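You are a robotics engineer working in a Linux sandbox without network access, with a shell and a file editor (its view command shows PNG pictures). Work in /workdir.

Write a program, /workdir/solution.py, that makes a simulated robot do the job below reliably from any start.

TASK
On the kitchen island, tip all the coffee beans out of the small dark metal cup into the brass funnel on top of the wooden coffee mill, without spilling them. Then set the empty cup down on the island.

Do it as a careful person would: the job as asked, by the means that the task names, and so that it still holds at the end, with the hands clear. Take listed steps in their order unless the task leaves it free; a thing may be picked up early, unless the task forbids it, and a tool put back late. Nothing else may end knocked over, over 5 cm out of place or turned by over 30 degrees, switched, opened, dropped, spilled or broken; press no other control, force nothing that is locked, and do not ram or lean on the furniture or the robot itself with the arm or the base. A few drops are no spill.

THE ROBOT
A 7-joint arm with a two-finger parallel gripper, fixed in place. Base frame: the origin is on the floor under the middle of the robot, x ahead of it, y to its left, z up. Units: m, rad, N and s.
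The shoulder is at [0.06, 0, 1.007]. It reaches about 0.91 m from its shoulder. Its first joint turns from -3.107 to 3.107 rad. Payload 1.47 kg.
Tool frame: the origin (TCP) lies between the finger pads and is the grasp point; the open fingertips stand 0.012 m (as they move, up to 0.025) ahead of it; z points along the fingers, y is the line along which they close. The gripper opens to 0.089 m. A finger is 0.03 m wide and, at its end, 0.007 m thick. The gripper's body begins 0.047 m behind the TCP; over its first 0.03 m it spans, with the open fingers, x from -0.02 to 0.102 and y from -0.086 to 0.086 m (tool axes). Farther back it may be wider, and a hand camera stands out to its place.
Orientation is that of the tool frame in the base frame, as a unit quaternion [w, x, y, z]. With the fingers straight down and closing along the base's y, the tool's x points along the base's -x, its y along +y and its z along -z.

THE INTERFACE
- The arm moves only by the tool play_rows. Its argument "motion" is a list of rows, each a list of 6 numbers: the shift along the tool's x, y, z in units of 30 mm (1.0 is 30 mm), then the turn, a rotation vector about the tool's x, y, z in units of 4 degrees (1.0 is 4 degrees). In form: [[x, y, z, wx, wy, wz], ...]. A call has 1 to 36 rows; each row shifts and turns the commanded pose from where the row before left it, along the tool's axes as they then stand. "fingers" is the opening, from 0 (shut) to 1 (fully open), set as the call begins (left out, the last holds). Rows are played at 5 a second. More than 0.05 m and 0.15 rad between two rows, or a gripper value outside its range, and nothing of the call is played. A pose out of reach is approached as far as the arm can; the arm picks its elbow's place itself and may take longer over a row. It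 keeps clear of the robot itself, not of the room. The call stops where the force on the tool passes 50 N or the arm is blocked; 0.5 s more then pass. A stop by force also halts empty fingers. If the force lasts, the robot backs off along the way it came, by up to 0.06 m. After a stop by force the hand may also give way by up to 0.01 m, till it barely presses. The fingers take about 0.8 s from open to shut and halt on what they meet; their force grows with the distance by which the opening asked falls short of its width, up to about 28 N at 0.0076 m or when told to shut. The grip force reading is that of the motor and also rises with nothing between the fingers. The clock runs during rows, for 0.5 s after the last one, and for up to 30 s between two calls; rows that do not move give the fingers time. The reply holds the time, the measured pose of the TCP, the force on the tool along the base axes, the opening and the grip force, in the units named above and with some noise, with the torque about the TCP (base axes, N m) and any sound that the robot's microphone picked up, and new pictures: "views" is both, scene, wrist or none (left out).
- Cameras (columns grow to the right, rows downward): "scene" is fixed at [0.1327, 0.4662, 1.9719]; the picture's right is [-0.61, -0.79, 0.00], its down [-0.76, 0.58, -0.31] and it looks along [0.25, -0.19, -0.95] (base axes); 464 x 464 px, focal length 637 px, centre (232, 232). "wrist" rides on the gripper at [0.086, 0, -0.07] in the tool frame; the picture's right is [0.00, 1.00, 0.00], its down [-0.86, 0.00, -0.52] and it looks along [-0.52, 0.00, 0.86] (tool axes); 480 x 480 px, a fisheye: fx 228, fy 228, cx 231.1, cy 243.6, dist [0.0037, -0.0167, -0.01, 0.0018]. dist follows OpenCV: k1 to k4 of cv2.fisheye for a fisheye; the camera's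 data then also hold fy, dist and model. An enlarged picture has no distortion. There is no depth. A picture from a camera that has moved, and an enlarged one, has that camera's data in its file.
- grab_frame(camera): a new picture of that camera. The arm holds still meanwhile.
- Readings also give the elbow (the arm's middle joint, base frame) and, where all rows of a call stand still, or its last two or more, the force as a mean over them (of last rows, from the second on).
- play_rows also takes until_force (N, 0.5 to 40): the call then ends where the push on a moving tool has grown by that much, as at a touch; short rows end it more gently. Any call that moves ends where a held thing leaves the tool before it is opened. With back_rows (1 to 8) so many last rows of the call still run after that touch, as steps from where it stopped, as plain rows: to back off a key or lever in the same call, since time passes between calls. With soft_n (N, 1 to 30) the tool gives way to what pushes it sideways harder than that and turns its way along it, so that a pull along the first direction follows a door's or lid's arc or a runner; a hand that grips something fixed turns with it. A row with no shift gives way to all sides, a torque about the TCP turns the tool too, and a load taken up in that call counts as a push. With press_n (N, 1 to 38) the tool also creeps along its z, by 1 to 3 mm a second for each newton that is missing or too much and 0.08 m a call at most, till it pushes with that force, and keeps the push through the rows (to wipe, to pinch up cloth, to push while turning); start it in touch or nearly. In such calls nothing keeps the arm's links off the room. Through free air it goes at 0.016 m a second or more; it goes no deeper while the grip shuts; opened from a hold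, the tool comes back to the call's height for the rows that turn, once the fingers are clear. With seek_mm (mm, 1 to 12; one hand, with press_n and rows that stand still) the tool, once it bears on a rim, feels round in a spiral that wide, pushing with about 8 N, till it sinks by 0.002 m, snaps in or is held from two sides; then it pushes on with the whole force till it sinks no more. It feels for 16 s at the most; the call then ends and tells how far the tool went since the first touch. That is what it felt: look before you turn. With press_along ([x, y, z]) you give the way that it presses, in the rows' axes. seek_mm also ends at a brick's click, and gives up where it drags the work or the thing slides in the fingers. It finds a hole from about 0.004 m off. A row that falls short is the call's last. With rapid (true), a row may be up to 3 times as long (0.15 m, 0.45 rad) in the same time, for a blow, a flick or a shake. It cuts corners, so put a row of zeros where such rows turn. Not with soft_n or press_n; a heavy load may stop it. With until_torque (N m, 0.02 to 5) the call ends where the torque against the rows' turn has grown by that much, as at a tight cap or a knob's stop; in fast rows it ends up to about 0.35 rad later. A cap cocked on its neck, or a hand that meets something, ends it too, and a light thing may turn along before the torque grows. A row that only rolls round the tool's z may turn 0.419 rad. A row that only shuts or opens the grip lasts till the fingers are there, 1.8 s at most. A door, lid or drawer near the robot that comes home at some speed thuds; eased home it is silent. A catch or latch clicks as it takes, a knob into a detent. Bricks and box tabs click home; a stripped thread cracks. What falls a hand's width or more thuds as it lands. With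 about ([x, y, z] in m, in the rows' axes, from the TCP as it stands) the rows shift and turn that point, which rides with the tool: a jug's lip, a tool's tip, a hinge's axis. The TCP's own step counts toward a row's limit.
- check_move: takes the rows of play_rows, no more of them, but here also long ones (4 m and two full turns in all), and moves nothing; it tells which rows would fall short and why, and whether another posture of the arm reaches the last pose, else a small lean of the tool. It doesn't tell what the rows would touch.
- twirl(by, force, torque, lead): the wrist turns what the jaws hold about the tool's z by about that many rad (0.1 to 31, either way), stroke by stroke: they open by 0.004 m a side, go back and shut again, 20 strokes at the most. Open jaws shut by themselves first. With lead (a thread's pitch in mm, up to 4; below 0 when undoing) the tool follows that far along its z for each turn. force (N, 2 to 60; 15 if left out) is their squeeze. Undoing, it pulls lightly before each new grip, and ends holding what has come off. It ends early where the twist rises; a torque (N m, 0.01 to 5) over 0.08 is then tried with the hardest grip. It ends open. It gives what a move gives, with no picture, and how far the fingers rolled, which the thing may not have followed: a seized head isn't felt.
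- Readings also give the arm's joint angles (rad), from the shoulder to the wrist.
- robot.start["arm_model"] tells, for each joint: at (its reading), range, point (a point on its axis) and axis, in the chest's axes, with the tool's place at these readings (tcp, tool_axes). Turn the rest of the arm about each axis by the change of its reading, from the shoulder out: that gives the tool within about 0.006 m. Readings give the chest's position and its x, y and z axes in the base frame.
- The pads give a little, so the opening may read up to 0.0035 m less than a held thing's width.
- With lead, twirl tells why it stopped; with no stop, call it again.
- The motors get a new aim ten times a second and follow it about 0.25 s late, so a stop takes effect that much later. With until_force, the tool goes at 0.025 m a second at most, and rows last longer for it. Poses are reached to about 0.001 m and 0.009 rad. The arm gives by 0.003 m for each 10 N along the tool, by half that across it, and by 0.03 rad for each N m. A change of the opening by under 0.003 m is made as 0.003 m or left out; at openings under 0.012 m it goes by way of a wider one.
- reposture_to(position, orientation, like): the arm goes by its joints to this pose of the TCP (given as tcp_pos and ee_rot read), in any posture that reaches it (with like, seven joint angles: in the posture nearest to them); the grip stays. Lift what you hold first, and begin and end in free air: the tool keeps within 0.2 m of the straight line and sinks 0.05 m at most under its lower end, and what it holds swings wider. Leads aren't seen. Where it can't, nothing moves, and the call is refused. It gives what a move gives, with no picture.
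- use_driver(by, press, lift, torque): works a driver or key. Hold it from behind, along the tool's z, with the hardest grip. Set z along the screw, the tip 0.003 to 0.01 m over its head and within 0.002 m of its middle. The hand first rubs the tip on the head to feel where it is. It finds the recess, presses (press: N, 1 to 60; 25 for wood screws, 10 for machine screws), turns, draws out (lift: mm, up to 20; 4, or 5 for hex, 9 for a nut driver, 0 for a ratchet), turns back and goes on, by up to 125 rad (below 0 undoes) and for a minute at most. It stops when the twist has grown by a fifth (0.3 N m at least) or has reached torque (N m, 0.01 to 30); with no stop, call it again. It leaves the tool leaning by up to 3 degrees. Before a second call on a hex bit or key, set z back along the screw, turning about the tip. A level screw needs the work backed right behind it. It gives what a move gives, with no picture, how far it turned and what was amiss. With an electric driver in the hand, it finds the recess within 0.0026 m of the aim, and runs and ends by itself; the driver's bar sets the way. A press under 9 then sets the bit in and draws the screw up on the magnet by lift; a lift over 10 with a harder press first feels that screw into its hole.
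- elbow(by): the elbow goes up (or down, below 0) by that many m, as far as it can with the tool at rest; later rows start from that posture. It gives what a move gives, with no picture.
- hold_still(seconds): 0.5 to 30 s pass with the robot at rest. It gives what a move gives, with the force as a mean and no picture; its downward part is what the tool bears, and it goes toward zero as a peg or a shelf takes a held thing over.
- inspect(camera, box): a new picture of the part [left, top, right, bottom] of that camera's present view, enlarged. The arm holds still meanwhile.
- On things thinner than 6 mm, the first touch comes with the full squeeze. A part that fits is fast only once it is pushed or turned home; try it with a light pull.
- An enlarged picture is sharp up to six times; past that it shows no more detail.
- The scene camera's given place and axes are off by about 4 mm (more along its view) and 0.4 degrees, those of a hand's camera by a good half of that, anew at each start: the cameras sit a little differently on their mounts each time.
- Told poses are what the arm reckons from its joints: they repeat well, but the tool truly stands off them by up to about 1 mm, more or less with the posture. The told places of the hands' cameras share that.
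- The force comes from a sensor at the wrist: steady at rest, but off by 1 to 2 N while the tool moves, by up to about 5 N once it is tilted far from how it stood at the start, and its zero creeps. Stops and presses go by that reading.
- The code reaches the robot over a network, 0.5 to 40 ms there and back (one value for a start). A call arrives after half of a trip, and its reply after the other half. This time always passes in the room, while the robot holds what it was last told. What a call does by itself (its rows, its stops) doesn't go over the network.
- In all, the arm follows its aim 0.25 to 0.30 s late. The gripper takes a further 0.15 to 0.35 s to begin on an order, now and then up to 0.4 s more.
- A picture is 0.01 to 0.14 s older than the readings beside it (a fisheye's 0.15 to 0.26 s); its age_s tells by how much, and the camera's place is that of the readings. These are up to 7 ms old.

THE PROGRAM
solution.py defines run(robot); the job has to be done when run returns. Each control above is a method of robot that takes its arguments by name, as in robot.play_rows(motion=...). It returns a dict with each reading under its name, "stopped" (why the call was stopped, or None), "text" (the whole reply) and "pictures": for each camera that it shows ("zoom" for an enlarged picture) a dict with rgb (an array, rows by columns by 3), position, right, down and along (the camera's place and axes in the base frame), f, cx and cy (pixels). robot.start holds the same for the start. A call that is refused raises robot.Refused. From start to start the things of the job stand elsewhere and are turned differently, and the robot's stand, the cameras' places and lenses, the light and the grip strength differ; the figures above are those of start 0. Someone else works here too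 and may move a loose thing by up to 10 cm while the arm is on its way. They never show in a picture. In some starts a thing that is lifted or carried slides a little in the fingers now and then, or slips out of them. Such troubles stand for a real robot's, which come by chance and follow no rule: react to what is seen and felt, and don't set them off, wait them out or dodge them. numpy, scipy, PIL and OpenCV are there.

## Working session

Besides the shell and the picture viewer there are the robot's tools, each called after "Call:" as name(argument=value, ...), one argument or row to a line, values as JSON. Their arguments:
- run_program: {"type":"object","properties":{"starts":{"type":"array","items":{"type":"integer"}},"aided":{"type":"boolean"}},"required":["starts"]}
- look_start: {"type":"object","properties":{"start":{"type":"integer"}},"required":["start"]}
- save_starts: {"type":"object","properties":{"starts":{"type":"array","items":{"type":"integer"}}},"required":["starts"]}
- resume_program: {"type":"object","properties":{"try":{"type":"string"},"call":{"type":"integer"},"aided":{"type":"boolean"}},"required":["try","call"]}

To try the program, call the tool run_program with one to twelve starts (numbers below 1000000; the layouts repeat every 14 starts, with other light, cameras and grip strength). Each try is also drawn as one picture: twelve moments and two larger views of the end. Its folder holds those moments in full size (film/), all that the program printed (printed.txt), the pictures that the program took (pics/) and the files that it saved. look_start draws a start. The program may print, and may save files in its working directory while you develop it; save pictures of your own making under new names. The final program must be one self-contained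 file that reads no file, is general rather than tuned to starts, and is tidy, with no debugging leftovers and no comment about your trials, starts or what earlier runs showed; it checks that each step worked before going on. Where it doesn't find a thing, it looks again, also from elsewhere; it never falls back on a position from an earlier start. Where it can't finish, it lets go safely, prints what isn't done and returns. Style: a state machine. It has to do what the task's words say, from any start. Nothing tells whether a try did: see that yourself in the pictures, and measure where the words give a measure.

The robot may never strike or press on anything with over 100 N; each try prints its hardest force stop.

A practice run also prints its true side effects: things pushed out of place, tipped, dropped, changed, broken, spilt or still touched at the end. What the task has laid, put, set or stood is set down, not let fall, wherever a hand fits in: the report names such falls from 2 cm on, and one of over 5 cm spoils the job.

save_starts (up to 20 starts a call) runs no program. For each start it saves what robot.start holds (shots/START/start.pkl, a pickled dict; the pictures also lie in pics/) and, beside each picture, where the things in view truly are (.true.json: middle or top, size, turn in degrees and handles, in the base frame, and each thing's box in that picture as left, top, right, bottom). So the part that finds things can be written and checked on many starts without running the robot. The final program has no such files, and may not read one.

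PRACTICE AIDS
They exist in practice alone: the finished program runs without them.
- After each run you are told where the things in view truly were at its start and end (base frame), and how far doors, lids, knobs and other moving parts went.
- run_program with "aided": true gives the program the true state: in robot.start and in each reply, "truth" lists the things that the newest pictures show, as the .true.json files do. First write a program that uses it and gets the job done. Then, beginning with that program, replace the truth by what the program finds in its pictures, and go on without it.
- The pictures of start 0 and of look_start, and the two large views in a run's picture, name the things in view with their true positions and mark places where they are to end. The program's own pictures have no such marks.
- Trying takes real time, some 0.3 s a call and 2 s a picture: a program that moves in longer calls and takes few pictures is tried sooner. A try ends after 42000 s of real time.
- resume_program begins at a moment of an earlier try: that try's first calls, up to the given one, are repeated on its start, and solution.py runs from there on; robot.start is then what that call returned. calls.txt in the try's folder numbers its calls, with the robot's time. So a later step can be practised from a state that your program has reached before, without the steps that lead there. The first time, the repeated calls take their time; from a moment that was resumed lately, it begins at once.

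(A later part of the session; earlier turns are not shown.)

View /workdir/runs/016_start2/film.png

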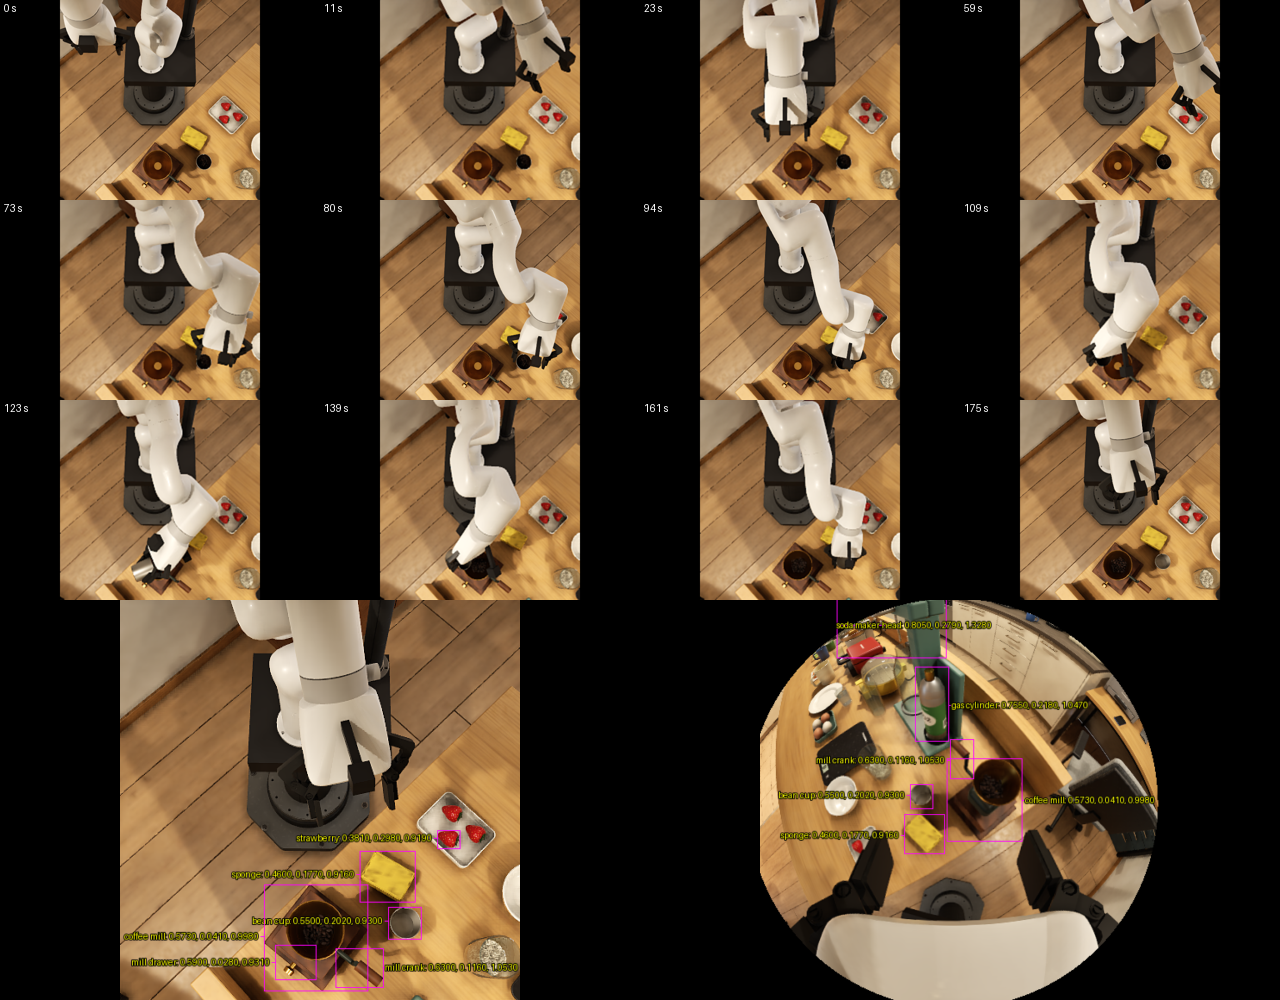

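Call:
run_program(
  starts=[0,11,4,12],
)

```text
start 0: the program ran to its end; ended at 420 s after 194 calls; force stops 0; side effects: none; picture: runs/017_start0/film.png
truly, at the start (base frame, m): bean cup middle [0.314, 0.579, 0.93], turned -83.0 degrees; coffee mill middle [0.442, 0.328, 0.998], turned 177.0 degrees; mill crank middle [0.348, 0.333, 1.053], turned to -0.0 degrees (shut 0.0, open 360.0)
truly, at the end (base frame, m): bean cup middle [0.314, 0.579, 0.93], turned -83.0 degrees; coffee mill middle [0.442, 0.328, 0.998], turned 177.0 degrees; mill crank middle [0.348, 0.333, 1.053], turned to -0.0 degrees (shut 0.0, open 360.0); strawberry middle [0.109, 0.38, 0.919], turned 110.0 degrees; soda maker head middle [0.422, 0.667, 1.328], slid to 0.0005 (shut 0.0, open 0.131); strawberry middle [0.063, 0.41, 0.919], turned 90.0 degrees; rice jar middle [0.23, 0.58, 0.955], turned -90.0 degrees; strawberry middle [0.065, 0.35, 0.919], turned 100.0 degrees; small bowl middle [0.085, 0.565, 0.926], turned -90.0 degrees; berry punnet middle [0.085, 0.38, 0.91], turned -90.0 degrees; sponge middle [0.25, 0.35, 0.916]; gas cylinder middle [0.43, 0.588, 1.047], turned -90.0 degrees; soda maker middle [0.43, 0.67, 1.137], turned -90.0 degrees
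truly, parts that move: mill crank turns from 0 (shut) to 360 (open) degrees: -0 at the start, -0 to -0 on the way, -0 at the end; soda maker head slides from 0 (shut) to 131 (open) mm: 0.5 at the start, 0.5 to 0.5 on the way, 0.5 at the end; mill drawer slides from 0 (shut) to 75 (open) mm: 0 at the start, 0 to 0 on the way, 0 at the end; kitchen scale tare button slides from 0 (shut) to 2 (open) mm: -0 at the start, -0 to -0 on the way, -0 at the end
approach: the mill is no longer where it was
approach: the mill is no longer where it was
approach: the mill is no longer where it was
approach: the mill is no longer where it was
approach: the mill is no longer where it was
Not done: the cup was not seen to be emptied into the funnel.

start 11: the program ran to its end; ended at 340 s after 175 calls; force stops 0; side effects: none; picture: runs/017_start11/film.png
truly, at the start (base frame, m): bean cup middle [0.367, 0.67, 0.93], turned -17.0 degrees; coffee mill middle [0.43, 0.477, 0.998], turned -7.0 degrees; strawberry middle [0.115, 0.4, 0.919], turned 100.0 degrees
truly, at the end (base frame, m): bean cup middle [0.251, 0.499, 0.93], turned 25.0 degrees; coffee mill middle [0.43, 0.477, 0.998], turned -7.0 degrees; mill crank middle [0.523, 0.466, 1.053], turned to -0.0 degrees (shut 0.0, open 360.0); sponge middle [0.3, 0.4, 0.916]; strawberry middle [0.159, 0.43, 0.919], turned 110.0 degrees; strawberry middle [0.115, 0.4, 0.919], turned 100.0 degrees; berry punnet middle [0.135, 0.43, 0.91], turned -90.0 degrees; strawberry middle [0.113, 0.46, 0.919], turned 90.0 degrees; mill drawer middle [0.427, 0.456, 0.931], slid to 0.0 (shut 0.0, open 0.075); soda maker head middle [0.472, 0.717, 1.328], slid to 0.0005 (shut 0.0, open 0.131)
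truly, parts that move: mill crank turns from 0 (shut) to 360 (open) degrees: -0 at the start, -0 to -0 on the way, -0 at the end; mill drawer slides from 0 (shut) to 75 (open) mm: 0 at the start, 0 to 0 on the way, 0 at the end; soda maker head slides from 0 (shut) to 131 (open) mm: 0.5 at the start, 0.5 to 0.5 on the way, 0.5 at the end; kitchen scale tare button slides from 0 (shut) to 2 (open) mm: -0 at the start, -0 to -0 on the way, -0 at the end; egg boiler lid turns from 0 (shut) to 100 (open) degrees: -0 at the start, -0 to -0 on the way, -0 at the end
set_down: the mill is no longer where it was
set_down: the mill is no longer where it was

start 4: the program ran to its end; ended at 900 s after 609 calls; force stops 0; side effects: bean cup is still touched; picture: runs/017_start4/film.png
truly, at the start (base frame, m): bean cup middle [0.363, 0.649, 0.93], turned -98.0 degrees; coffee mill middle [0.524, 0.452, 0.998], turned -168.0 degrees; mill crank middle [0.432, 0.433, 1.053], turned to -0.0 degrees (shut 0.0, open 360.0)
truly, at the end (base frame, m): bean cup middle [0.03, 0.443, 1.271], turned -114.0 degrees; coffee mill middle [0.524, 0.452, 0.998], turned -168.0 degrees; strawberry middle [0.115, 0.45, 0.919], turned 100.0 degrees; strawberry middle [0.113, 0.51, 0.919], turned 90.0 degrees; strawberry middle [0.159, 0.48, 0.919], turned 110.0 degrees; berry punnet middle [0.135, 0.48, 0.91], turned -90.0 degrees; small bowl middle [0.135, 0.665, 0.926], turned -90.0 degrees; sponge middle [0.3, 0.45, 0.916]
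truly, parts that move: mill crank turns from 0 (shut) to 360 (open) degrees: -0 at the start, -0 to -0 on the way, -0 at the end; mill drawer slides from 0 (shut) to 75 (open) mm: 0 at the start, 0 to 0 on the way, 0 at the end; soda maker head slides from 0 (shut) to 131 (open) mm: 0.5 at the start, 0.5 to 0.5 on the way, 0.5 at the end; kitchen scale tare button slides from 0 (shut) to 2 (open) mm: -0 at the start, -0 to -0 on the way, -0 at the end
pour: the funnel is no longer where it was
survey: the mill or the cup was not found
survey: the mill or the cup was not found
survey: the mill or the cup was not found
survey: the mill or the cup was not found
survey: the mill or the cup was not found
survey: the mill or the cup was not found
survey: the mill or the cup was not found
survey: the mill or the cup was not found
give_up: no free way was found
Not done: the cup was not seen to be emptied into the funnel.
Not done: the cup was not seen standing on the island at the end.

start 12: the program ran to its end; ended at 607 s after 384 calls; force stops 0; side effects: none; picture: runs/017_start12/film.png
truly, at the start (base frame, m): bean cup middle [0.246, 0.494, 0.93], turned -152.0 degrees; coffee mill middle [0.392, 0.448, 0.998], turned -120.0 degrees; mill crank middle [0.345, 0.366, 1.053], turned to -0.0 degrees (shut 0.0, open 360.0)
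truly, at the end (base frame, m): bean cup middle [0.17, 0.502, 0.93], turned -151.0 degrees; coffee mill middle [0.392, 0.448, 0.998], turned -120.0 degrees; mill crank middle [0.345, 0.366, 1.053], turned to -0.0 degrees (shut 0.0, open 360.0); rice jar middle [0.23, 0.63, 0.955], turned -90.0 degrees; strawberry middle [0.109, 0.43, 0.919], turned 110.0 degrees; strawberry middle [0.063, 0.46, 0.919], turned 90.0 degrees; small bowl middle [0.085, 0.615, 0.926], turned -90.0 degrees; sponge middle [0.25, 0.4, 0.916]; berry punnet middle [0.085, 0.43, 0.91], turned -90.0 degrees; strawberry middle [0.065, 0.4, 0.919], turned 100.0 degrees; mill drawer middle [0.374, 0.458, 0.931], slid to 0.0 (shut 0.0, open 0.075); gas cylinder middle [0.43, 0.638, 1.047], turned -90.0 degrees; soda maker head middle [0.422, 0.717, 1.328], slid to 0.0005 (shut 0.0, open 0.131); kitchen scale tare button middle [0.049, 0.725, 0.919], slid to -0.0 (shut 0.0, open 0.002); soda maker middle [0.43, 0.72, 1.137], turned -90.0 degrees; kitchen scale middle [0.135, 0.78, 0.909], turned -90.0 degrees
truly, parts that move: mill crank turns from 0 (shut) to 360 (open) degrees: -0 at the start, -0 to -0 on the way, -0 at the end; mill drawer slides from 0 (shut) to 75 (open) mm: 0 at the start, 0 to 0 on the way, 0 at the end; soda maker head slides from 0 (shut) to 131 (open) mm: 0.5 at the start, 0.5 to 0.5 on the way, 0.5 at the end; kitchen scale tare button slides from 0 (shut) to 2 (open) mm: -0 at the start, -0 to -0 on the way, -0 at the end
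set_down: the mill is no longer where it was
set_down: the mill is no longer where it was
set_down: the mill is no longer where it was
set_down: the mill is no longer where it was
set_down: the mill is no longer where it was
set_down: the mill is no longer where it was
set_down: the mill is no longer where it was
set_down: the mill is no longer where it was
set_down: the mill is no longer where it was
Not done: the cup was not seen standing on the island at the end.
```

```bash
cd /workdir; for s in 0 11 4 12; do echo "#### $s"; head -n $([ $s = 11 ] && echo 90 || echo 44) runs/017_start$s/debug.txt | cut -c1-215; done
```

```text
#### 0
== prepare t 0.0 q [ 0.716  0.11  -0.052  0.661  0.007  2.372 -2.475]
   find cup 1 scene [0.314, 0.5848] score 0.98
   find funnel 1 scene [0.443, 0.3318] score 0.78
== survey t 9.5 q [ 1.016 -0.745  0.093  2.058  0.145  1.052 -0.108]
   find funnel 10 fish [0.4433, 0.3271] score 0.70
   find cup 10 fish [0.3139, 0.5812] score 0.90
   find jar 10 fish [0.2295, 0.5816] score 0.33
   find funnel 1 scene [0.4433, 0.3331] score 0.78
== approach t 58.9 q [ 1.122 -0.578  0.171  2.042  0.19   0.888 -0.129]
   plan Grasp rank 0 cost 12.84 foot [0.314 0.581 0.9  ] e 77 rim 0.009 az +75 (0.086, array([-0.04 , -0.092, -0.   ])) gap 0.011 strain 0.22
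   find cup 1 fish [0.3139, 0.5814] score 0.97
   find funnel 1 scene None score 0.35
== recover t 74.9 q [ 1.211  0.431 -0.209  1.147  0.314  1.546 -1.454]
== survey t 78.2 q [ 1.197  0.26  -0.194  1.121  0.281  1.731 -1.401]
   find funnel 10 fish [0.4419, 0.3271] score 0.69
   find cup 10 fish [0.3133, 0.5798] score 0.91
   find jar 10 fish [0.2292, 0.5822] score 0.34
   find funnel 1 scene [0.4429, 0.3331] score 0.76
== approach t 131.3 q [ 1.119 -0.578  0.175  2.042  0.18   0.888 -0.129]
   plan Grasp rank 0 cost 12.58 foot [0.313 0.58  0.9  ] e 77 rim 0.009 az +75 (0.086, array([-0.04 , -0.092, -0.   ])) gap 0.012 strain 0.23
   find cup 1 fish [0.3133, 0.5817] score 0.97
   find funnel 1 scene None score 0.35
== recover t 147.2 q [ 1.206  0.433 -0.199  1.143  0.302  1.55  -1.44 ]
== survey t 150.5 q [ 1.187  0.257 -0.18   1.127  0.276  1.73  -1.41 ]
   find funnel 10 fish [0.4434, 0.3274] score 0.71
   find cup 10 fish [0.313, 0.58] score 0.90
   find jar 10 fish [0.2287, 0.5824] score 0.32
   find funnel 1 scene [0.4434, 0.3334] score 0.78
== approach t 203.8 q [ 1.134 -0.574  0.161  2.042  0.185  0.887 -0.131]
   plan Grasp rank 0 cost 12.55 foot [0.313 0.58  0.9  ] e 77 rim 0.009 az +75 (0.086, array([-0.04 , -0.092, -0.   ])) gap 0.012 strain 0.23
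   find cup 1 fish [0.3146, 0.582] score 0.96
   find funnel 1 scene None score 0.34
== recover t 220.4 q [ 1.169  0.431 -0.147  1.141  0.283  1.546 -1.436]
== survey t 223.7 q [ 1.194  0.269 -0.195  1.105  0.284  1.74  -1.408]
   find funnel 10 fish [0.4436, 0.3271] score 0.70
   find cup 10 fish [0.3132, 0.5799] score 0.90
   find jar 10 fish [0.2291, 0.5823] score 0.34
   find funnel 1 scene [0.4436, 0.3331] score 0.78
== approach t 276.6 q [ 1.129 -0.574  0.164  2.04   0.18   0.888 -0.129]
   plan Grasp rank 0 cost 12.58 foot [0.313 0.58  0.9  ] e 77 rim 0.009 az +75 (0.086, array([-0.04 , -0.092, -0.   ])) gap 0.012 strain 0.23
   find cup 1 fish [0.3132, 0.5818] score 0.97
   find funnel 1 scene None score 0.37
== recover t 292.5 q [ 1.21   0.426 -0.202  1.152  0.309  1.539 -1.454]
== survey t 295.9 q [ 1.192  0.265 -0.187  1.11   0.279  1.738 -1.408]
#### 11
== prepare t 0.0 q [ 1.438 -0.054  0.058  0.876  0.003  2.32  -1.644]
   find cup 1 scene None score 0.44
   find funnel 1 scene [0.4309, 0.4672] score 0.83
== survey t 8.4 q [ 1.162 -0.738  0.019  2.056  0.026  1.047 -0.019]
   find funnel 10 fish [0.4331, 0.481] score 0.77
   find cup 10 fish [0.3679, 0.6759] score 0.92
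   find jar 10 fish [0.28, 0.6395] score 0.32
   find funnel 1 scene [0.4301, 0.466] score 0.88
== approach t 56.8 q [ 1.251 -0.564  0.044  2.04   0.058  0.881 -0.04 ]
   plan Grasp rank 0 cost 14.40 foot [0.368 0.676 0.9  ] e 70 rim -0.002 az -30 (0.086, array([-0.041, -0.091, -0.   ])) gap 0.007 strain 0.31
   find funnel 1 fish [0.4331, 0.4765] score 0.83
   find cup 1 fish [0.3698, 0.6739] score 0.98
   find funnel 1 scene [0.4301, 0.466] score 0.87
   find cup 1 fish [0.3698, 0.6712] score 0.98
   find funnel 1 scene [0.4301, 0.466] score 0.86
   find cup 1 fish [0.3683, 0.6712] score 0.99
== grip t 78.5 q [ 1.129  0.775  0.106  1.038 -0.302  1.051  0.691]
   find cup 1 fish [0.3678, 0.6707] score 0.86
== lift t 82.2 q [ 1.129  0.775  0.108  1.038 -0.3    1.049  0.689]
   find funnel 1 scene [0.4301, 0.466] score 0.89
   held [-0.8  0.   2.5] depth 0.0005
== aim t 88.9 q [ 1.148  0.483  0.126  0.838 -0.265  1.538  0.6  ]
== set_down t 88.9 q [ 1.148  0.483  0.126  0.838 -0.265  1.538  0.6  ]
   plan Grasp rank 0 cost 2.93 foot [0.251 0.504 0.9  ] e 70 rim 0.000 az +5 (0.086, array([0., 0., 0.])) gap 0.030 strain 0.00
   find funnel 1 fish [0.4335, 0.4779] score 0.76
   held [-1.6  0.   1. ] depth 0.0015
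   follow dq 0.04 pred [ 0.968  0.031  0.233  2.19   0.047  0.574 -0.131] got [ 0.965  0.01   0.236  2.168  0.054  0.614 -0.133] stopped in row 4: the force on the tool changed by as much as was asked; the commanded
   find rim 1 fish [0.2509, 0.5023] score 0.99
== survey t 113.4 q [ 0.932 -0.037  0.253  1.559  0.049  1.271 -0.113]
   find funnel 10 fish [0.4333, 0.4813] score 0.73
   find cup 10 fish [0.2516, 0.504] score 0.93
   find jar 10 fish [0.2806, 0.6377] score 0.30
   find funnel 1 scene [0.4303, 0.4663] score 0.88
== approach t 161.0 q [ 1.108 -0.588  0.23   2.042  0.251  0.899 -0.18 ]
   plan Grasp rank 0 cost 4.97 foot [0.252 0.504 0.9  ] e 49 rim 0.020 az +0 (0.086, array([0., 0., 0.])) gap 0.018 strain 0.01
   find funnel 1 fish [0.4345, 0.4783] score 0.68
   find cup 1 fish [0.2516, 0.5021] score 0.99
   find funnel 1 scene [0.4303, 0.4663] score 0.88
   find cup 1 fish [0.2504, 0.5021] score 0.99
   find funnel 1 scene [0.4303, 0.4663] score 0.87
   find cup 1 fish [0.2509, 0.5011] score 0.97
== grip t 189.3 q [ 0.895 -0.017  0.323  2.505  0.066 -0.063 -0.051]
   find cup 1 fish [0.2509, 0.5011] score 0.80
== lift t 193.0 q [ 0.897 -0.017  0.323  2.505  0.07  -0.063 -0.052]
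   find funnel 1 scene [0.4303, 0.4663] score 0.87
   held [-0.8  0.   5.5] depth 0.0255
== aim t 199.3 q [ 0.941 -0.297  0.236  2.063  0.131  0.658 -0.098]
   plan Pour rank 0 cost 3.78 foot [0.433 0.478 0.9  ] e 49 rim 0.025 az +48 (np.float64(-0.5585053606381855), 0.006) gap 0.017 strain 0.87
== pour t 202.1 q [ 0.962 -0.021 -0.213  1.723  0.66   1.096 -1.201]
   find funnel 1 fish [0.4341, 0.4769] score 0.92
   held [-0.   0.  -0.5] depth 0.025
   find funnel 1 fish [0.4326, 0.4754] score 0.90
   held [ 0.8  0.  -2. ] depth 0.023
== check_empty t 244.4 q [ 0.833 -0.019 -0.091  1.716  0.668  1.115 -1.208]
   held [-0.8  0.   2.5] depth 0.0255
   beans mm2 0
== set_down t 246.1 q [ 0.833 -0.017 -0.091  1.714  0.668  1.115 -1.206]
   plan Grasp rank 0 cost 2.49 foot [0.251 0.501 0.9  ] e 49 rim 0.025 az +5 (0.086, array([0., 0., 0.])) gap 0.015 strain 0.13
   find funnel 1 fish None score 0.47
== recover t 250.1 q [ 0.841 -0.309  0.305  2.084  0.288  0.654 -0.295]
== survey t 250.1 q [ 0.841 -0.309  0.305  2.084  0.288  0.654 -0.295]
   find funnel 10 fish [0.4337, 0.4819] score 0.59
   find funnel 1 scene None score 0.39
== set_down t 279.0 q [ 0.958 -0.56   0.332  1.953  0.326  1.021 -0.23 ]
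   plan Grasp rank 0 cost 2.49 foot [0.251 0.501 0.9  ] e 49 rim 0.025 az +5 (0.086, array([0., 0., 0.])) gap 0.015 strain 0.13
   find funnel 1 fish None score 0.44
== recover t 283.5 q [ 0.846 -0.307  0.298  2.082  0.295  0.654 -0.302]
== survey t 283.5 q [ 0.846 -0.307  0.298  2.082  0.295  0.654 -0.302]
   find funnel 10 fish [0.4342, 0.4816] score 0.59
   find funnel 1 scene None score 0.40
== set_down t 312.2 q [ 0.984 -0.557  0.312  1.955  0.316  1.018 -0.225]
   plan Grasp rank 0 cost 2.49 foot [0.251 0.501 0.9  ] e 49 rim 0.025 az +5 (0.086, array([0., 0., 0.])) gap 0.015 strain 0.14
   find funnel 1 fish [0.4344, 0.4784] score 0.51
   held [-0.   0.  -0.5] depth 0.025
   follow dq 0.35 pred [ 1.1    0.04   0.248  2.412  1.05  -0.05  -1.015] got [ 1.061 -0.012  0.243  2.454  0.703 -0.014 -0.688] stopped in row 4: the force on the tool changed by as much as was asked; the commanded
   find rim 1 fish [0.2524, 0.5011] score 0.89
== withdraw t 336.9 q [ 0.86  -0.312  0.288  2.091  0.286  0.646 -0.295]
#### 4
== prepare t 0.0 q [ 1.094 -0.232 -0.361  1.037 -0.112  2.32  -2.48 ]
   find cup 1 scene [0.3568, 0.6478] score 0.96
   find funnel 1 scene [0.5178, 0.4508] score 0.84
== survey t 9.6 q [ 1.161 -0.74   0.019  2.058  0.037  1.044 -0.024]
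   find funnel 10 fish [0.525, 0.4553] score 0.58
   find cup 10 fish [0.3632, 0.6539] score 0.77
   find jar 10 fish [0.2779, 0.6859] score 0.28
   find funnel 1 scene [0.519, 0.4493] score 0.82
== approach t 57.7 q [ 1.29  -0.571  0.066  2.053  0.07   0.867 -0.052]
   plan Grasp rank 0 cost 10.02 foot [0.363 0.654 0.9  ] e 56 rim 0.009 az +45 (0.086, array([-0.042, -0.091, -0.   ])) gap 0.007 strain 0.18
   find funnel 1 scene [0.519, 0.4513] score 0.82
   find cup 1 fish [0.3612, 0.6499] score 0.95
   find funnel 1 scene [0.519, 0.4513] score 0.82
   find cup 1 fish [0.3612, 0.6487] score 0.98
   find funnel 1 scene [0.519, 0.4493] score 0.82
   find cup 1 fish [0.3612, 0.6487] score 0.99
== grip t 83.0 q [ 1.251  0.639 -0.319  1.374  0.833  0.92  -1.337]
   find cup 1 fish [0.3612, 0.6472] score 0.92
== lift t 86.6 q [ 1.251  0.637 -0.319  1.374  0.833  0.92  -1.337]
   find funnel 1 scene [0.519, 0.4493] score 0.81
   held [2.4 0.  5.5] depth 0.0145
== aim t 93.2 q [ 1.29   0.239 -0.393  1.319  0.604  1.3   -1.08 ]
   plan Pour rank 0 cost 4.06 foot [0.523 0.45  0.9  ] e 56 rim 0.015 az -60 (np.float64(0.5585053606381855), 0.006) gap 0.015 strain 0.60
== pour t 103.8 q [ 1.361  0.311 -0.545  1.257 -0.382  1.363  1.168]
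   find funnel 1 fish [0.5215, 0.4532] score 0.84
   held [3.2 0.  5.5] depth 0.02
   find funnel 1 fish [0.521, 0.4532] score 0.77
   held [ 0.   0.  -0.5] depth 0.0195
== check_empty t 146.0 q [ 1.363  0.314 -0.546  1.269 -0.38   1.351  1.176]
   held [-1.6  0.   5.5] depth 0.025
   beans mm2 118
== aim t 147.7 q [ 1.363  0.316 -0.546  1.267 -0.38   1.351  1.175]
   plan Pour rank 0 cost 5.91 foot [0.521 0.453 0.9  ] e 56 rim 0.025 az -60 (np.float64(0.7853981633974483), 0.006) gap 0.009 strain 0.64
== pour t 149.1 q [ 1.368  0.302 -0.543  1.3   -0.389  1.33   1.182]
   find funnel 1 fish [0.521, 0.4527] score 0.51
   held [-0.   0.  -0.5] depth 0.0245
   find funnel 1 fish [0.521, 0.4527] score 0.56
   held [-0.  0. -2.] depth 0.0225
== check_empty t 192.3 q [ 1.34   0.305 -0.515  1.279 -0.386  1.346  1.176]
   held [1.6 0.  1. ] depth 0.0235
   beans mm2 169
== aim t 194.0 q [ 1.342  0.302 -0.515  1.283 -0.389  1.344  1.176]
   plan Pour rank 0 cost 6.41 foot [0.521 0.453 0.9  ] e 56 rim 0.024 az -60 (np.float64(0.7853981633974483), 0.006) gap 0.008 strain 0.64
== pour t 195.4 q [ 1.347  0.298 -0.517  1.299 -0.405  1.332  1.183]
#### 12
== prepare t 0.0 q [ 0.906 -0.663 -0.457  1.737 -0.302  1.997 -2.735]
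   find cup 1 scene [0.2345, 0.4916] score 0.99
   find funnel 1 scene [0.3825, 0.4466] score 0.89
== survey t 11.6 q [ 1.023 -0.744  0.091  2.058  0.14   1.045 -0.103]
   find funnel 10 fish [0.393, 0.4481] score 0.74
   find cup 10 fish [0.247, 0.4944] score 0.90
   find jar 10 fish [0.2292, 0.6324] score 0.34
   find funnel 1 scene [0.384, 0.4461] score 0.88
== approach t 61.9 q [ 1.211 -0.578  0.192  2.037  0.213  0.897 -0.157]
   plan Grasp rank 0 cost 7.09 foot [0.247 0.494 0.9  ] e 56 rim 0.009 az -20 (0.086, array([0., 0., 0.])) gap 0.012 strain 0.07
   find funnel 1 fish [0.3915, 0.4481] score 0.62
   find cup 1 fish [0.247, 0.4944] score 0.97
   find funnel 1 fish [0.393, 0.4491] score 0.60
   find cup 1 fish [0.2473, 0.4944] score 0.95
   find funnel 1 scene [0.384, 0.4461] score 0.87
   find cup 1 fish [0.2483, 0.4944] score 0.95
== grip t 88.5 q [ 0.679 -0.065  0.536  2.37  -0.583  0.307  0.876]
   find cup 1 fish [0.2483, 0.4944] score 0.98
== lift t 92.3 q [ 0.679 -0.065  0.536  2.37  -0.583  0.309  0.874]
   find funnel 1 scene [0.384, 0.4461] score 0.88
   held [ 0.   0.  -0.5] depth 0.0085
== aim t 98.6 q [ 0.785 -0.243  0.438  1.881 -0.131  0.93   0.428]
   plan Pour rank 0 cost 3.78 foot [0.394 0.448 0.9  ] e 56 rim 0.009 az +60 (np.float64(-0.5585053606381855), 0.006) gap 0.017 strain 0.76
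== pour t 104.6 q [ 0.876 -0.042 -0.154  1.625  0.565  1.384 -1.314]
   find funnel 1 fish [0.3918, 0.4481] score 0.79
   held [ 0.   0.  -0.5] depth 0.008
   find funnel 1 fish [0.3933, 0.4481] score 0.79
   held [ 0.8  0.  -0.5] depth 0.0075
== check_empty t 147.0 q [ 0.761 -0.038 -0.04   1.62   0.572  1.391 -1.309]
   held [-0.   0.  -0.5] depth 0.007
   beans mm2 11
== set_down t 148.7 q [ 0.761 -0.038 -0.04   1.62   0.572  1.391 -1.309]
   plan Grasp rank 0 cost 2.41 foot [0.171 0.501 0.9  ] e 56 rim 0.007 az -15 (0.086, array([0., 0., 0.])) gap 0.023 strain 0.20
   find funnel 1 fish None score 0.48
== recover t 155.5 q [ 0.744 -0.346  0.555  1.953  0.063  0.899  0.202]
== survey t 155.5 q [ 0.744 -0.346  0.555  1.953  0.063  0.899  0.202]
   find funnel 10 fish [0.3929, 0.4485] score 0.50
   find funnel 1 scene [0.3819, 0.4485] score 0.52
== set_down t 185.0 q [ 0.969 -0.469  0.342  1.817  0.265  1.183 -0.19 ]
   plan Grasp rank 0 cost 2.34 foot [0.171 0.501 0.9  ] e 56 rim 0.007 az -15 (0.086, array([0., 0., 0.])) gap 0.023 strain 0.18
   find funnel 1 fish None score 0.47
== recover t 189.4 q [ 0.768 -0.337  0.538  1.944  0.049  0.908  0.222]
== survey t 189.4 q [ 0.768 -0.337  0.538  1.944  0.049  0.908  0.222]
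   find funnel 10 fish [0.3933, 0.4483] score 0.51
```

```bash
cd /workdir && ls dev dev/src runs | head -100 && cat dev/build.sh && cat dev/debug.py && cat dev/src/a_head.py
```

```text
dev:
base.py
build.sh
debug.py
ex1.py
ex2.py
ex3.py
ex4.py
ex5.py
fuse.py
grip.py
k1.py
k2.py
lib.py
m.png
meas.py
millfit.py
mont.py
scene_0.png
scene_12.png
scene_6.png
showlog.py
src
stereo.py
t1.py
t10.py
t11.py
t12.py
t13.py
t2.py
t3.py
t4.py
t5.py
t6.py
t7.py
t8.py
t9.py
wrist_0.png
wrist_12.png
wrist_6.png

dev/src:
a_head.py
b_see.py
c_room.py
d_plan.py
e_arm.py
f_job.py

runs:
002_start11
003_start0
004_start0
005_start7
006_start7
007_start2
008_start2
009_start2
010_start6
011_start0
011_start1
011_start11
011_start6
012_start1
012_start6
013_start0
013_start1
013_start11
013_start2
013_start3
013_start6
013_start9
014_start0
014_start1
014_start3
014_start6
014_start9
015_start10
015_start12
015_start13
015_start2
015_start4
015_start5
015_start7
015_start8
016_start2
016_start6
017_start0
017_start11
017_start12
017_start4
cd /workdir; cat dev/src/*.py > solution.py; [ "$1" = debug ] && cat dev/debug.py >> solution.py; python3 -m py_compile solution.py && wc -l solution.py; rm -rf __pycache__


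# ---- debugging hooks (development build only)
import pickle, time
np.set_printoptions(precision=3, suppress=True, linewidth=170)
LOG = []
def _wrap(cls, name, after):
    f = getattr(cls, name)
    def g(self, *a, **k):
        r = f(self, *a, **k); after(self, r, *a, **k); return r
    g.__name__ = name
    setattr(cls, name, g)
_out = open('debug.txt', 'w')
def dbg(*a): print(*a, file=_out, flush=True)
def _state(name):
    f = getattr(Job, name)
    def g(self):
        dbg('==', name, 't', self.arm.reading['t'], 'q', self.arm.joints); return f(self)
    g.__name__ = name
    setattr(Job, name, g)
for _n in 'prepare survey approach grip lift aim pour check_empty set_down withdraw recover give_up'.split(): _state(_n)
def _truth(reading):
    return {t['name']: t for t in reading.get('truth', [])}
def _best(self, plan, rated):
    K = self.arm.kinematics; i = [p is plan for _, p in rated].index(True)
    sp = hand_spheres(plan.opening) if isinstance(plan, Grasp) else carrying(plan.cup)
    gap, st = self.planner().trace([plan.path()], sp)
    dbg('   plan', type(plan).__name__, 'rank', i, 'cost %.2f foot' % rated[i][0], plan.foot, 'e %.0f rim %.3f az %+.0f' % (plan.cup.pitch / DEG, plan.cup.rim @ plan.cup.axis, (plan.azimuth - K.bearing(plan.foot)) / DEG), plan[3:], 'gap %.3f strain %.2f' % (gap.min(), st.max()))
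_wrap(Job, 'go_to_best', _best)
_follow = Arm.follow
def _f(self, path, *a, **k):
    q = self.joints[None]
    for p, r in subdivide([self.pose] + path, 0.02, 0.08): q, _ = self.kinematics.step(q, p[None], r[None])
    try: return _follow(self, path, *a, **k)
    finally:
        d = np.abs(q[0] - self.joints).max(); r = self.reading
        if d > 0.1 or r['stopped']: dbg('   follow dq %.2f' % d, 'pred', q[0], 'got', self.joints, r['stopped'], r['force'], r['tcp_pos'])
Arm.follow = _f
_cf = Arm.can_follow
def _c(self, path):
    ok = _cf(self, path)
    if not ok:
        picks = np.unique(np.linspace(0, len(path) - 1, 30).round().astype(int))
        dbg('   refused', self.robot.check_move(motion=self.rows([path[i] for i in picks]))['text'][:260])
    return ok
Arm.can_follow = _c
_search = Rim.search
def _s(self, *a, **k):
    r = _search(self, *a, **k); self.last = r; return r
Rim.search = _s
def _find(self, r, views, near, reach):
    name = {id(CUP): 'cup', id(FUNNEL): 'funnel', id(JAR): 'jar', id(RIM_ALONE): 'rim'}[id(self)]
    dbg('   find', name, len(views), 'fish' if views[0].fisheye else 'scene', None if r is None else r[:2].round(4).tolist(), 'score %.2f' % self.last[1])
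_wrap(Rim, 'find', _find)
_fh = find_held_cup
def find_held_cup(view, cup):
    r = _fh(view, cup); dbg('   held', None if r is None else ((r.rim - cup.rim) @ cup.axes * 1000).round(1), 'depth', None if r is None else round(r.rim @ r.axis, 4)); return r
_ba = bean_area
def bean_area(view, cup):
    r = _ba(view, cup); dbg('   beans mm2 %.0f' % (r * 1e6)); return r
def _hand(self, view): LOG.append(('hand', self.reading, self.cup.rim, self.cup.axis, JOB.pours))
_wrap(Arm, 'look_at_hand', _hand)
def run(robot):
    global JOB
    JOB = Job(robot)
    try: JOB.run()
    finally: pickle.dump(LOG, open('log.pkl', 'wb'))
"""Tip the coffee beans from the metal cup into the mill's funnel and set the cup down.

The hand camera surveys the island. The cup, the funnel and any glass jar are found by
their rims; everything else enters a height map made by stereo. A slanted grasp, a pour
that rolls the hand over and a free place for the cup are planned against that map with
a model of the arm. Each step is checked by sight or feel before the next one begins.

Units are m, rad, N and s. A pose is a pair (position, rotation matrix) in the base frame.
"""
import copy
import itertools
from typing import NamedTuple

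import cv2
import numpy as np
from scipy import ndimage
from scipy.spatial.transform import Rotation

UP = np.array([0.0, 0.0, 1.0])
DEG = np.pi / 180

# Sizes of things. Heights count from the island's top.
ISLAND_Z = 0.90
CUP_RADIUS, CUP_FOOT_RADIUS, CUP_HEIGHT = 0.028, 0.024, 0.060
FUNNEL_RADIUS, FUNNEL_HEIGHT = 0.0455, 0.196
JAR_RADIUS, JAR_HEIGHT, JAR_FILL = 0.036, 0.110, 0.027
CRANK_REACH, CRANK_HEIGHT = (0.090, 0.126), 0.168

# How the job is done.
GRIP_HEIGHTS, CUP_GRIP_WIDTH = (0.040, 0.051, 0.062), 0.055
CARRY_HEIGHT = FUNNEL_HEIGHT + 0.035                  # of the cup's foot
POUR_TILT = 125 * DEG
SURVEY_SPREAD = 24 * DEG

# Shapes are upright prisms: x, y, half length, half width, rounding, bottom, top.
CUP_SHAPE = [(0, 0, 0, 0, CUP_RADIUS, 0, CUP_HEIGHT)]
JAR_SHAPE = [(0, 0, 0, 0, JAR_RADIUS + 0.002, 0, JAR_HEIGHT + 0.002)]
MILL_SHAPE = [                                        # x along the crank
    (0, 0, 0.071, 0.071, 0, 0, 0.012),                # foot
    (0, 0, 0.061, 0.061, 0, 0, 0.073),                # wooden case
    (0, 0, 0.025, 0.025, 0.015, 0.073, 0.142),        # iron housing
    (0, 0, 0, 0, FUNNEL_RADIUS, 0.142, FUNNEL_HEIGHT),
    (0, -0.078, 0.012, 0.019, 0, 0.020, 0.044),       # drawer knob
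    (0.042, 0, 0.042, 0.009, 0, 0.100, 0.118),        # crank shaft
    (0.075, 0, 0.009, 0.009, 0, 0.100, 0.176),        # crank arm
    (0.108, 0, 0.029, 0.012, 0, 0.156, 0.180),        # crank handle
]


# ---------------------------------------------------------------------------- geometry

def unit(v):
    return v / np.linalg.norm(v, axis=-1, keepdims=True)


def heading(angle):
    """Level unit vector(s) at that angle from the base's x."""
    return np.stack([np.cos(angle), np.sin(angle), np.zeros_like(angle)], -1)


def turn(vector):
    return Rotation.from_rotvec(vector).as_matrix()


def turn_between(rot_a, rot_b):
    """Rotation vector, in the axes of rot_a, that leads to rot_b."""
    return Rotation.from_matrix(rot_a.T @ rot_b).as_rotvec()


def hand_rotation(azimuth, pitch, roll=0.0):
    """Fingers along the azimuth, pitched below level; the camera is on top at no roll."""
    z = np.cos(pitch) * heading(azimuth) - np.sin(pitch) * UP
    x = np.sin(pitch) * heading(azimuth) + np.cos(pitch) * UP
    return np.column_stack([x, np.cross(z, x), z]) @ turn(roll * UP)


def steps(first, last, step):
    """Even steps from first to last, none longer than the step."""
    return np.linspace(first, last, int(np.ceil(abs(last - first) / step - 1e-6)) + 1)


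def subdivide(poses, step, angle):
    """The poses after the first, with more put in so that no step or turn is larger."""
    out = []
    for (p0, r0), (p1, r1) in zip(poses, poses[1:]):
        vector = turn_between(r0, r1)
        count = int(np.ceil(max(np.linalg.norm(p1 - p0) / step,
                                np.linalg.norm(vector) / angle, 1e-6)))
        shares = np.arange(1, count + 1)[:, None] / count
        out += zip(p0 + shares * (p1 - p0), r0 @ turn(shares * vector))
    return out


def hand_spheres(opening):
    """The hand as rows of (x, y, z, radius) in the tool frame."""
    half = opening / 2
    tip = 0.025 - 0.013 * (opening / 0.089) ** 2.7
    rows = []

    def bar(a, b, radius, count):
        rows.extend([*point, radius] for point in np.linspace(a, b, count))

    for side in (-1, 1):
        hub = (0, side * (half + 0.009), tip - 0.049)
        knuckle = (0, side * (0.049 + 0.65 * half), 1.35 * tip - 0.087)
        for x in (-0.012, -0.004, 0.004, 0.012):
            y = side * (half + 0.0035)
            bar((x, y, tip - 0.003), (x, y, tip - 0.04), 0.0035, 7)
        for x in (-0.006, 0.006):
            y = side * (half + 0.007)
            bar((x, y, tip - 0.015), (x, y, tip - 0.04), 0.0065, 4)
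        bar(hub, knuckle, 0.011, 4)
        bar(knuckle, (0, side * 0.045, -0.086), 0.009, 3)
        bar(hub, (0, side * 0.025, -0.058), 0.008, 3)
        bar((-0.042, side * 0.01, -0.094), (-0.042, side * 0.01, -0.113), 0.016, 2)
        bar((0.003, side * 0.022, -0.09), (0, side * 0.012, -0.14), 0.037, 3)
    for x in (-0.008, 0.016):
        bar((x, -0.04, -0.061), (x, 0.04, -0.061), 0.014, 6)
    bar((0, 0, -0.17), (0, 0, -0.27), 0.046, 4)
    bar((0.082, 0, -0.098), (0.045, 0, -0.122), 0.009, 4)
    rows.append([0.092, 0, -0.085, 0.021])
    return np.array(rows)


class HeldCup:
    """Where the cup sits in the tool frame: the middle of its rim and its axis."""

    def __init__(self, rim, axis):
        self.rim, self.axis = rim, axis
        self.axes = np.column_stack([np.cross([0, 1, 0], axis), [0, 1, 0], axis])
        self.pitch = np.arctan2(-axis[2], axis[0])    # of the hand, with the cup upright

    @classmethod
    def gripped(cls, pitch, height):
        axis = np.array([np.cos(pitch), 0, -np.sin(pitch)])
        return cls((CUP_HEIGHT - height) * axis, axis)

    def fit_to_pour(self):
        """Whether the fingers reach far enough down the cup, and slant enough."""
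        return self.rim @ self.axis > 0.003 and self.pitch < 65 * DEG

    def spheres(self):
        around = heading(np.arange(12) * 30 * DEG) @ self.axes.T
        rows = []
        for share in (0.08, 0.36, 0.64, 0.92):
            radius = CUP_RADIUS + share * (CUP_FOOT_RADIUS - CUP_RADIUS) - 0.005
            points = self.rim - share * CUP_HEIGHT * self.axis + radius * around
            rows.append(np.column_stack([points, np.full(len(points), 0.006)]))
        return np.vstack(rows)

    def upright(self, foot, azimuth):
        """Pose of the hand with the cup standing upright on the point foot."""
        rot = hand_rotation(azimuth, self.pitch)
        return foot + CUP_HEIGHT * UP - rot @ self.rim, rot


class Thing:
    """A thing of known shape that stands on the island."""

    def __init__(self, shape, foot, yaw=0.0):
        self.shape, self.foot, self.yaw = shape, foot, yaw
        self.axes = turn(yaw * UP)

    def distance(self, points):
        x, y, z = np.moveaxis((points - self.foot) @ self.axes, -1, 0)
        nearest = np.inf
        for x0, y0, length, width, rounding, bottom, top in self.shape:
            level = box_distance(np.abs(x - x0) - length, np.abs(y - y0) - width) - rounding
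            nearest = np.minimum(nearest, box_distance(level, np.maximum(bottom - z, z - top)))
        return nearest

    def outlines(self, margin):
        """For each prism, points on its upper and lower edge, the margin farther out."""
        around = heading((np.arange(16) + 0.5) * np.pi / 8)
        for x0, y0, length, width, rounding, bottom, top in self.shape:
            ring = [x0, y0, 0] + np.sign(around) * [length, width, 0] + (rounding + margin) * around
            yield self.foot + np.vstack([ring + bottom * UP, ring + (top + margin) * UP]) @ self.axes.T


def box_distance(a, b):
    """Signed distance from a box, given how far a point is outside each pair of its sides."""
    return np.hypot(a.clip(0), b.clip(0)) + np.minimum(np.maximum(a, b), 0)


def placed(spheres, pose):
    """Spheres of the tool frame in the base frame, for a pose or a batch of poses."""
    position, rot = pose
    middles = position[..., None, :] + spheres[:, :3] @ rot.swapaxes(-1, -2)
    return np.concatenate([middles, np.broadcast_to(spheres[:, 3:], middles[..., :1].shape)], -1)


def reading_pose(reading):
    w, x, y, z = reading["ee_rot"]
    return np.array(reading["tcp_pos"]), Rotation.from_quat([x, y, z, w]).as_matrix()
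```

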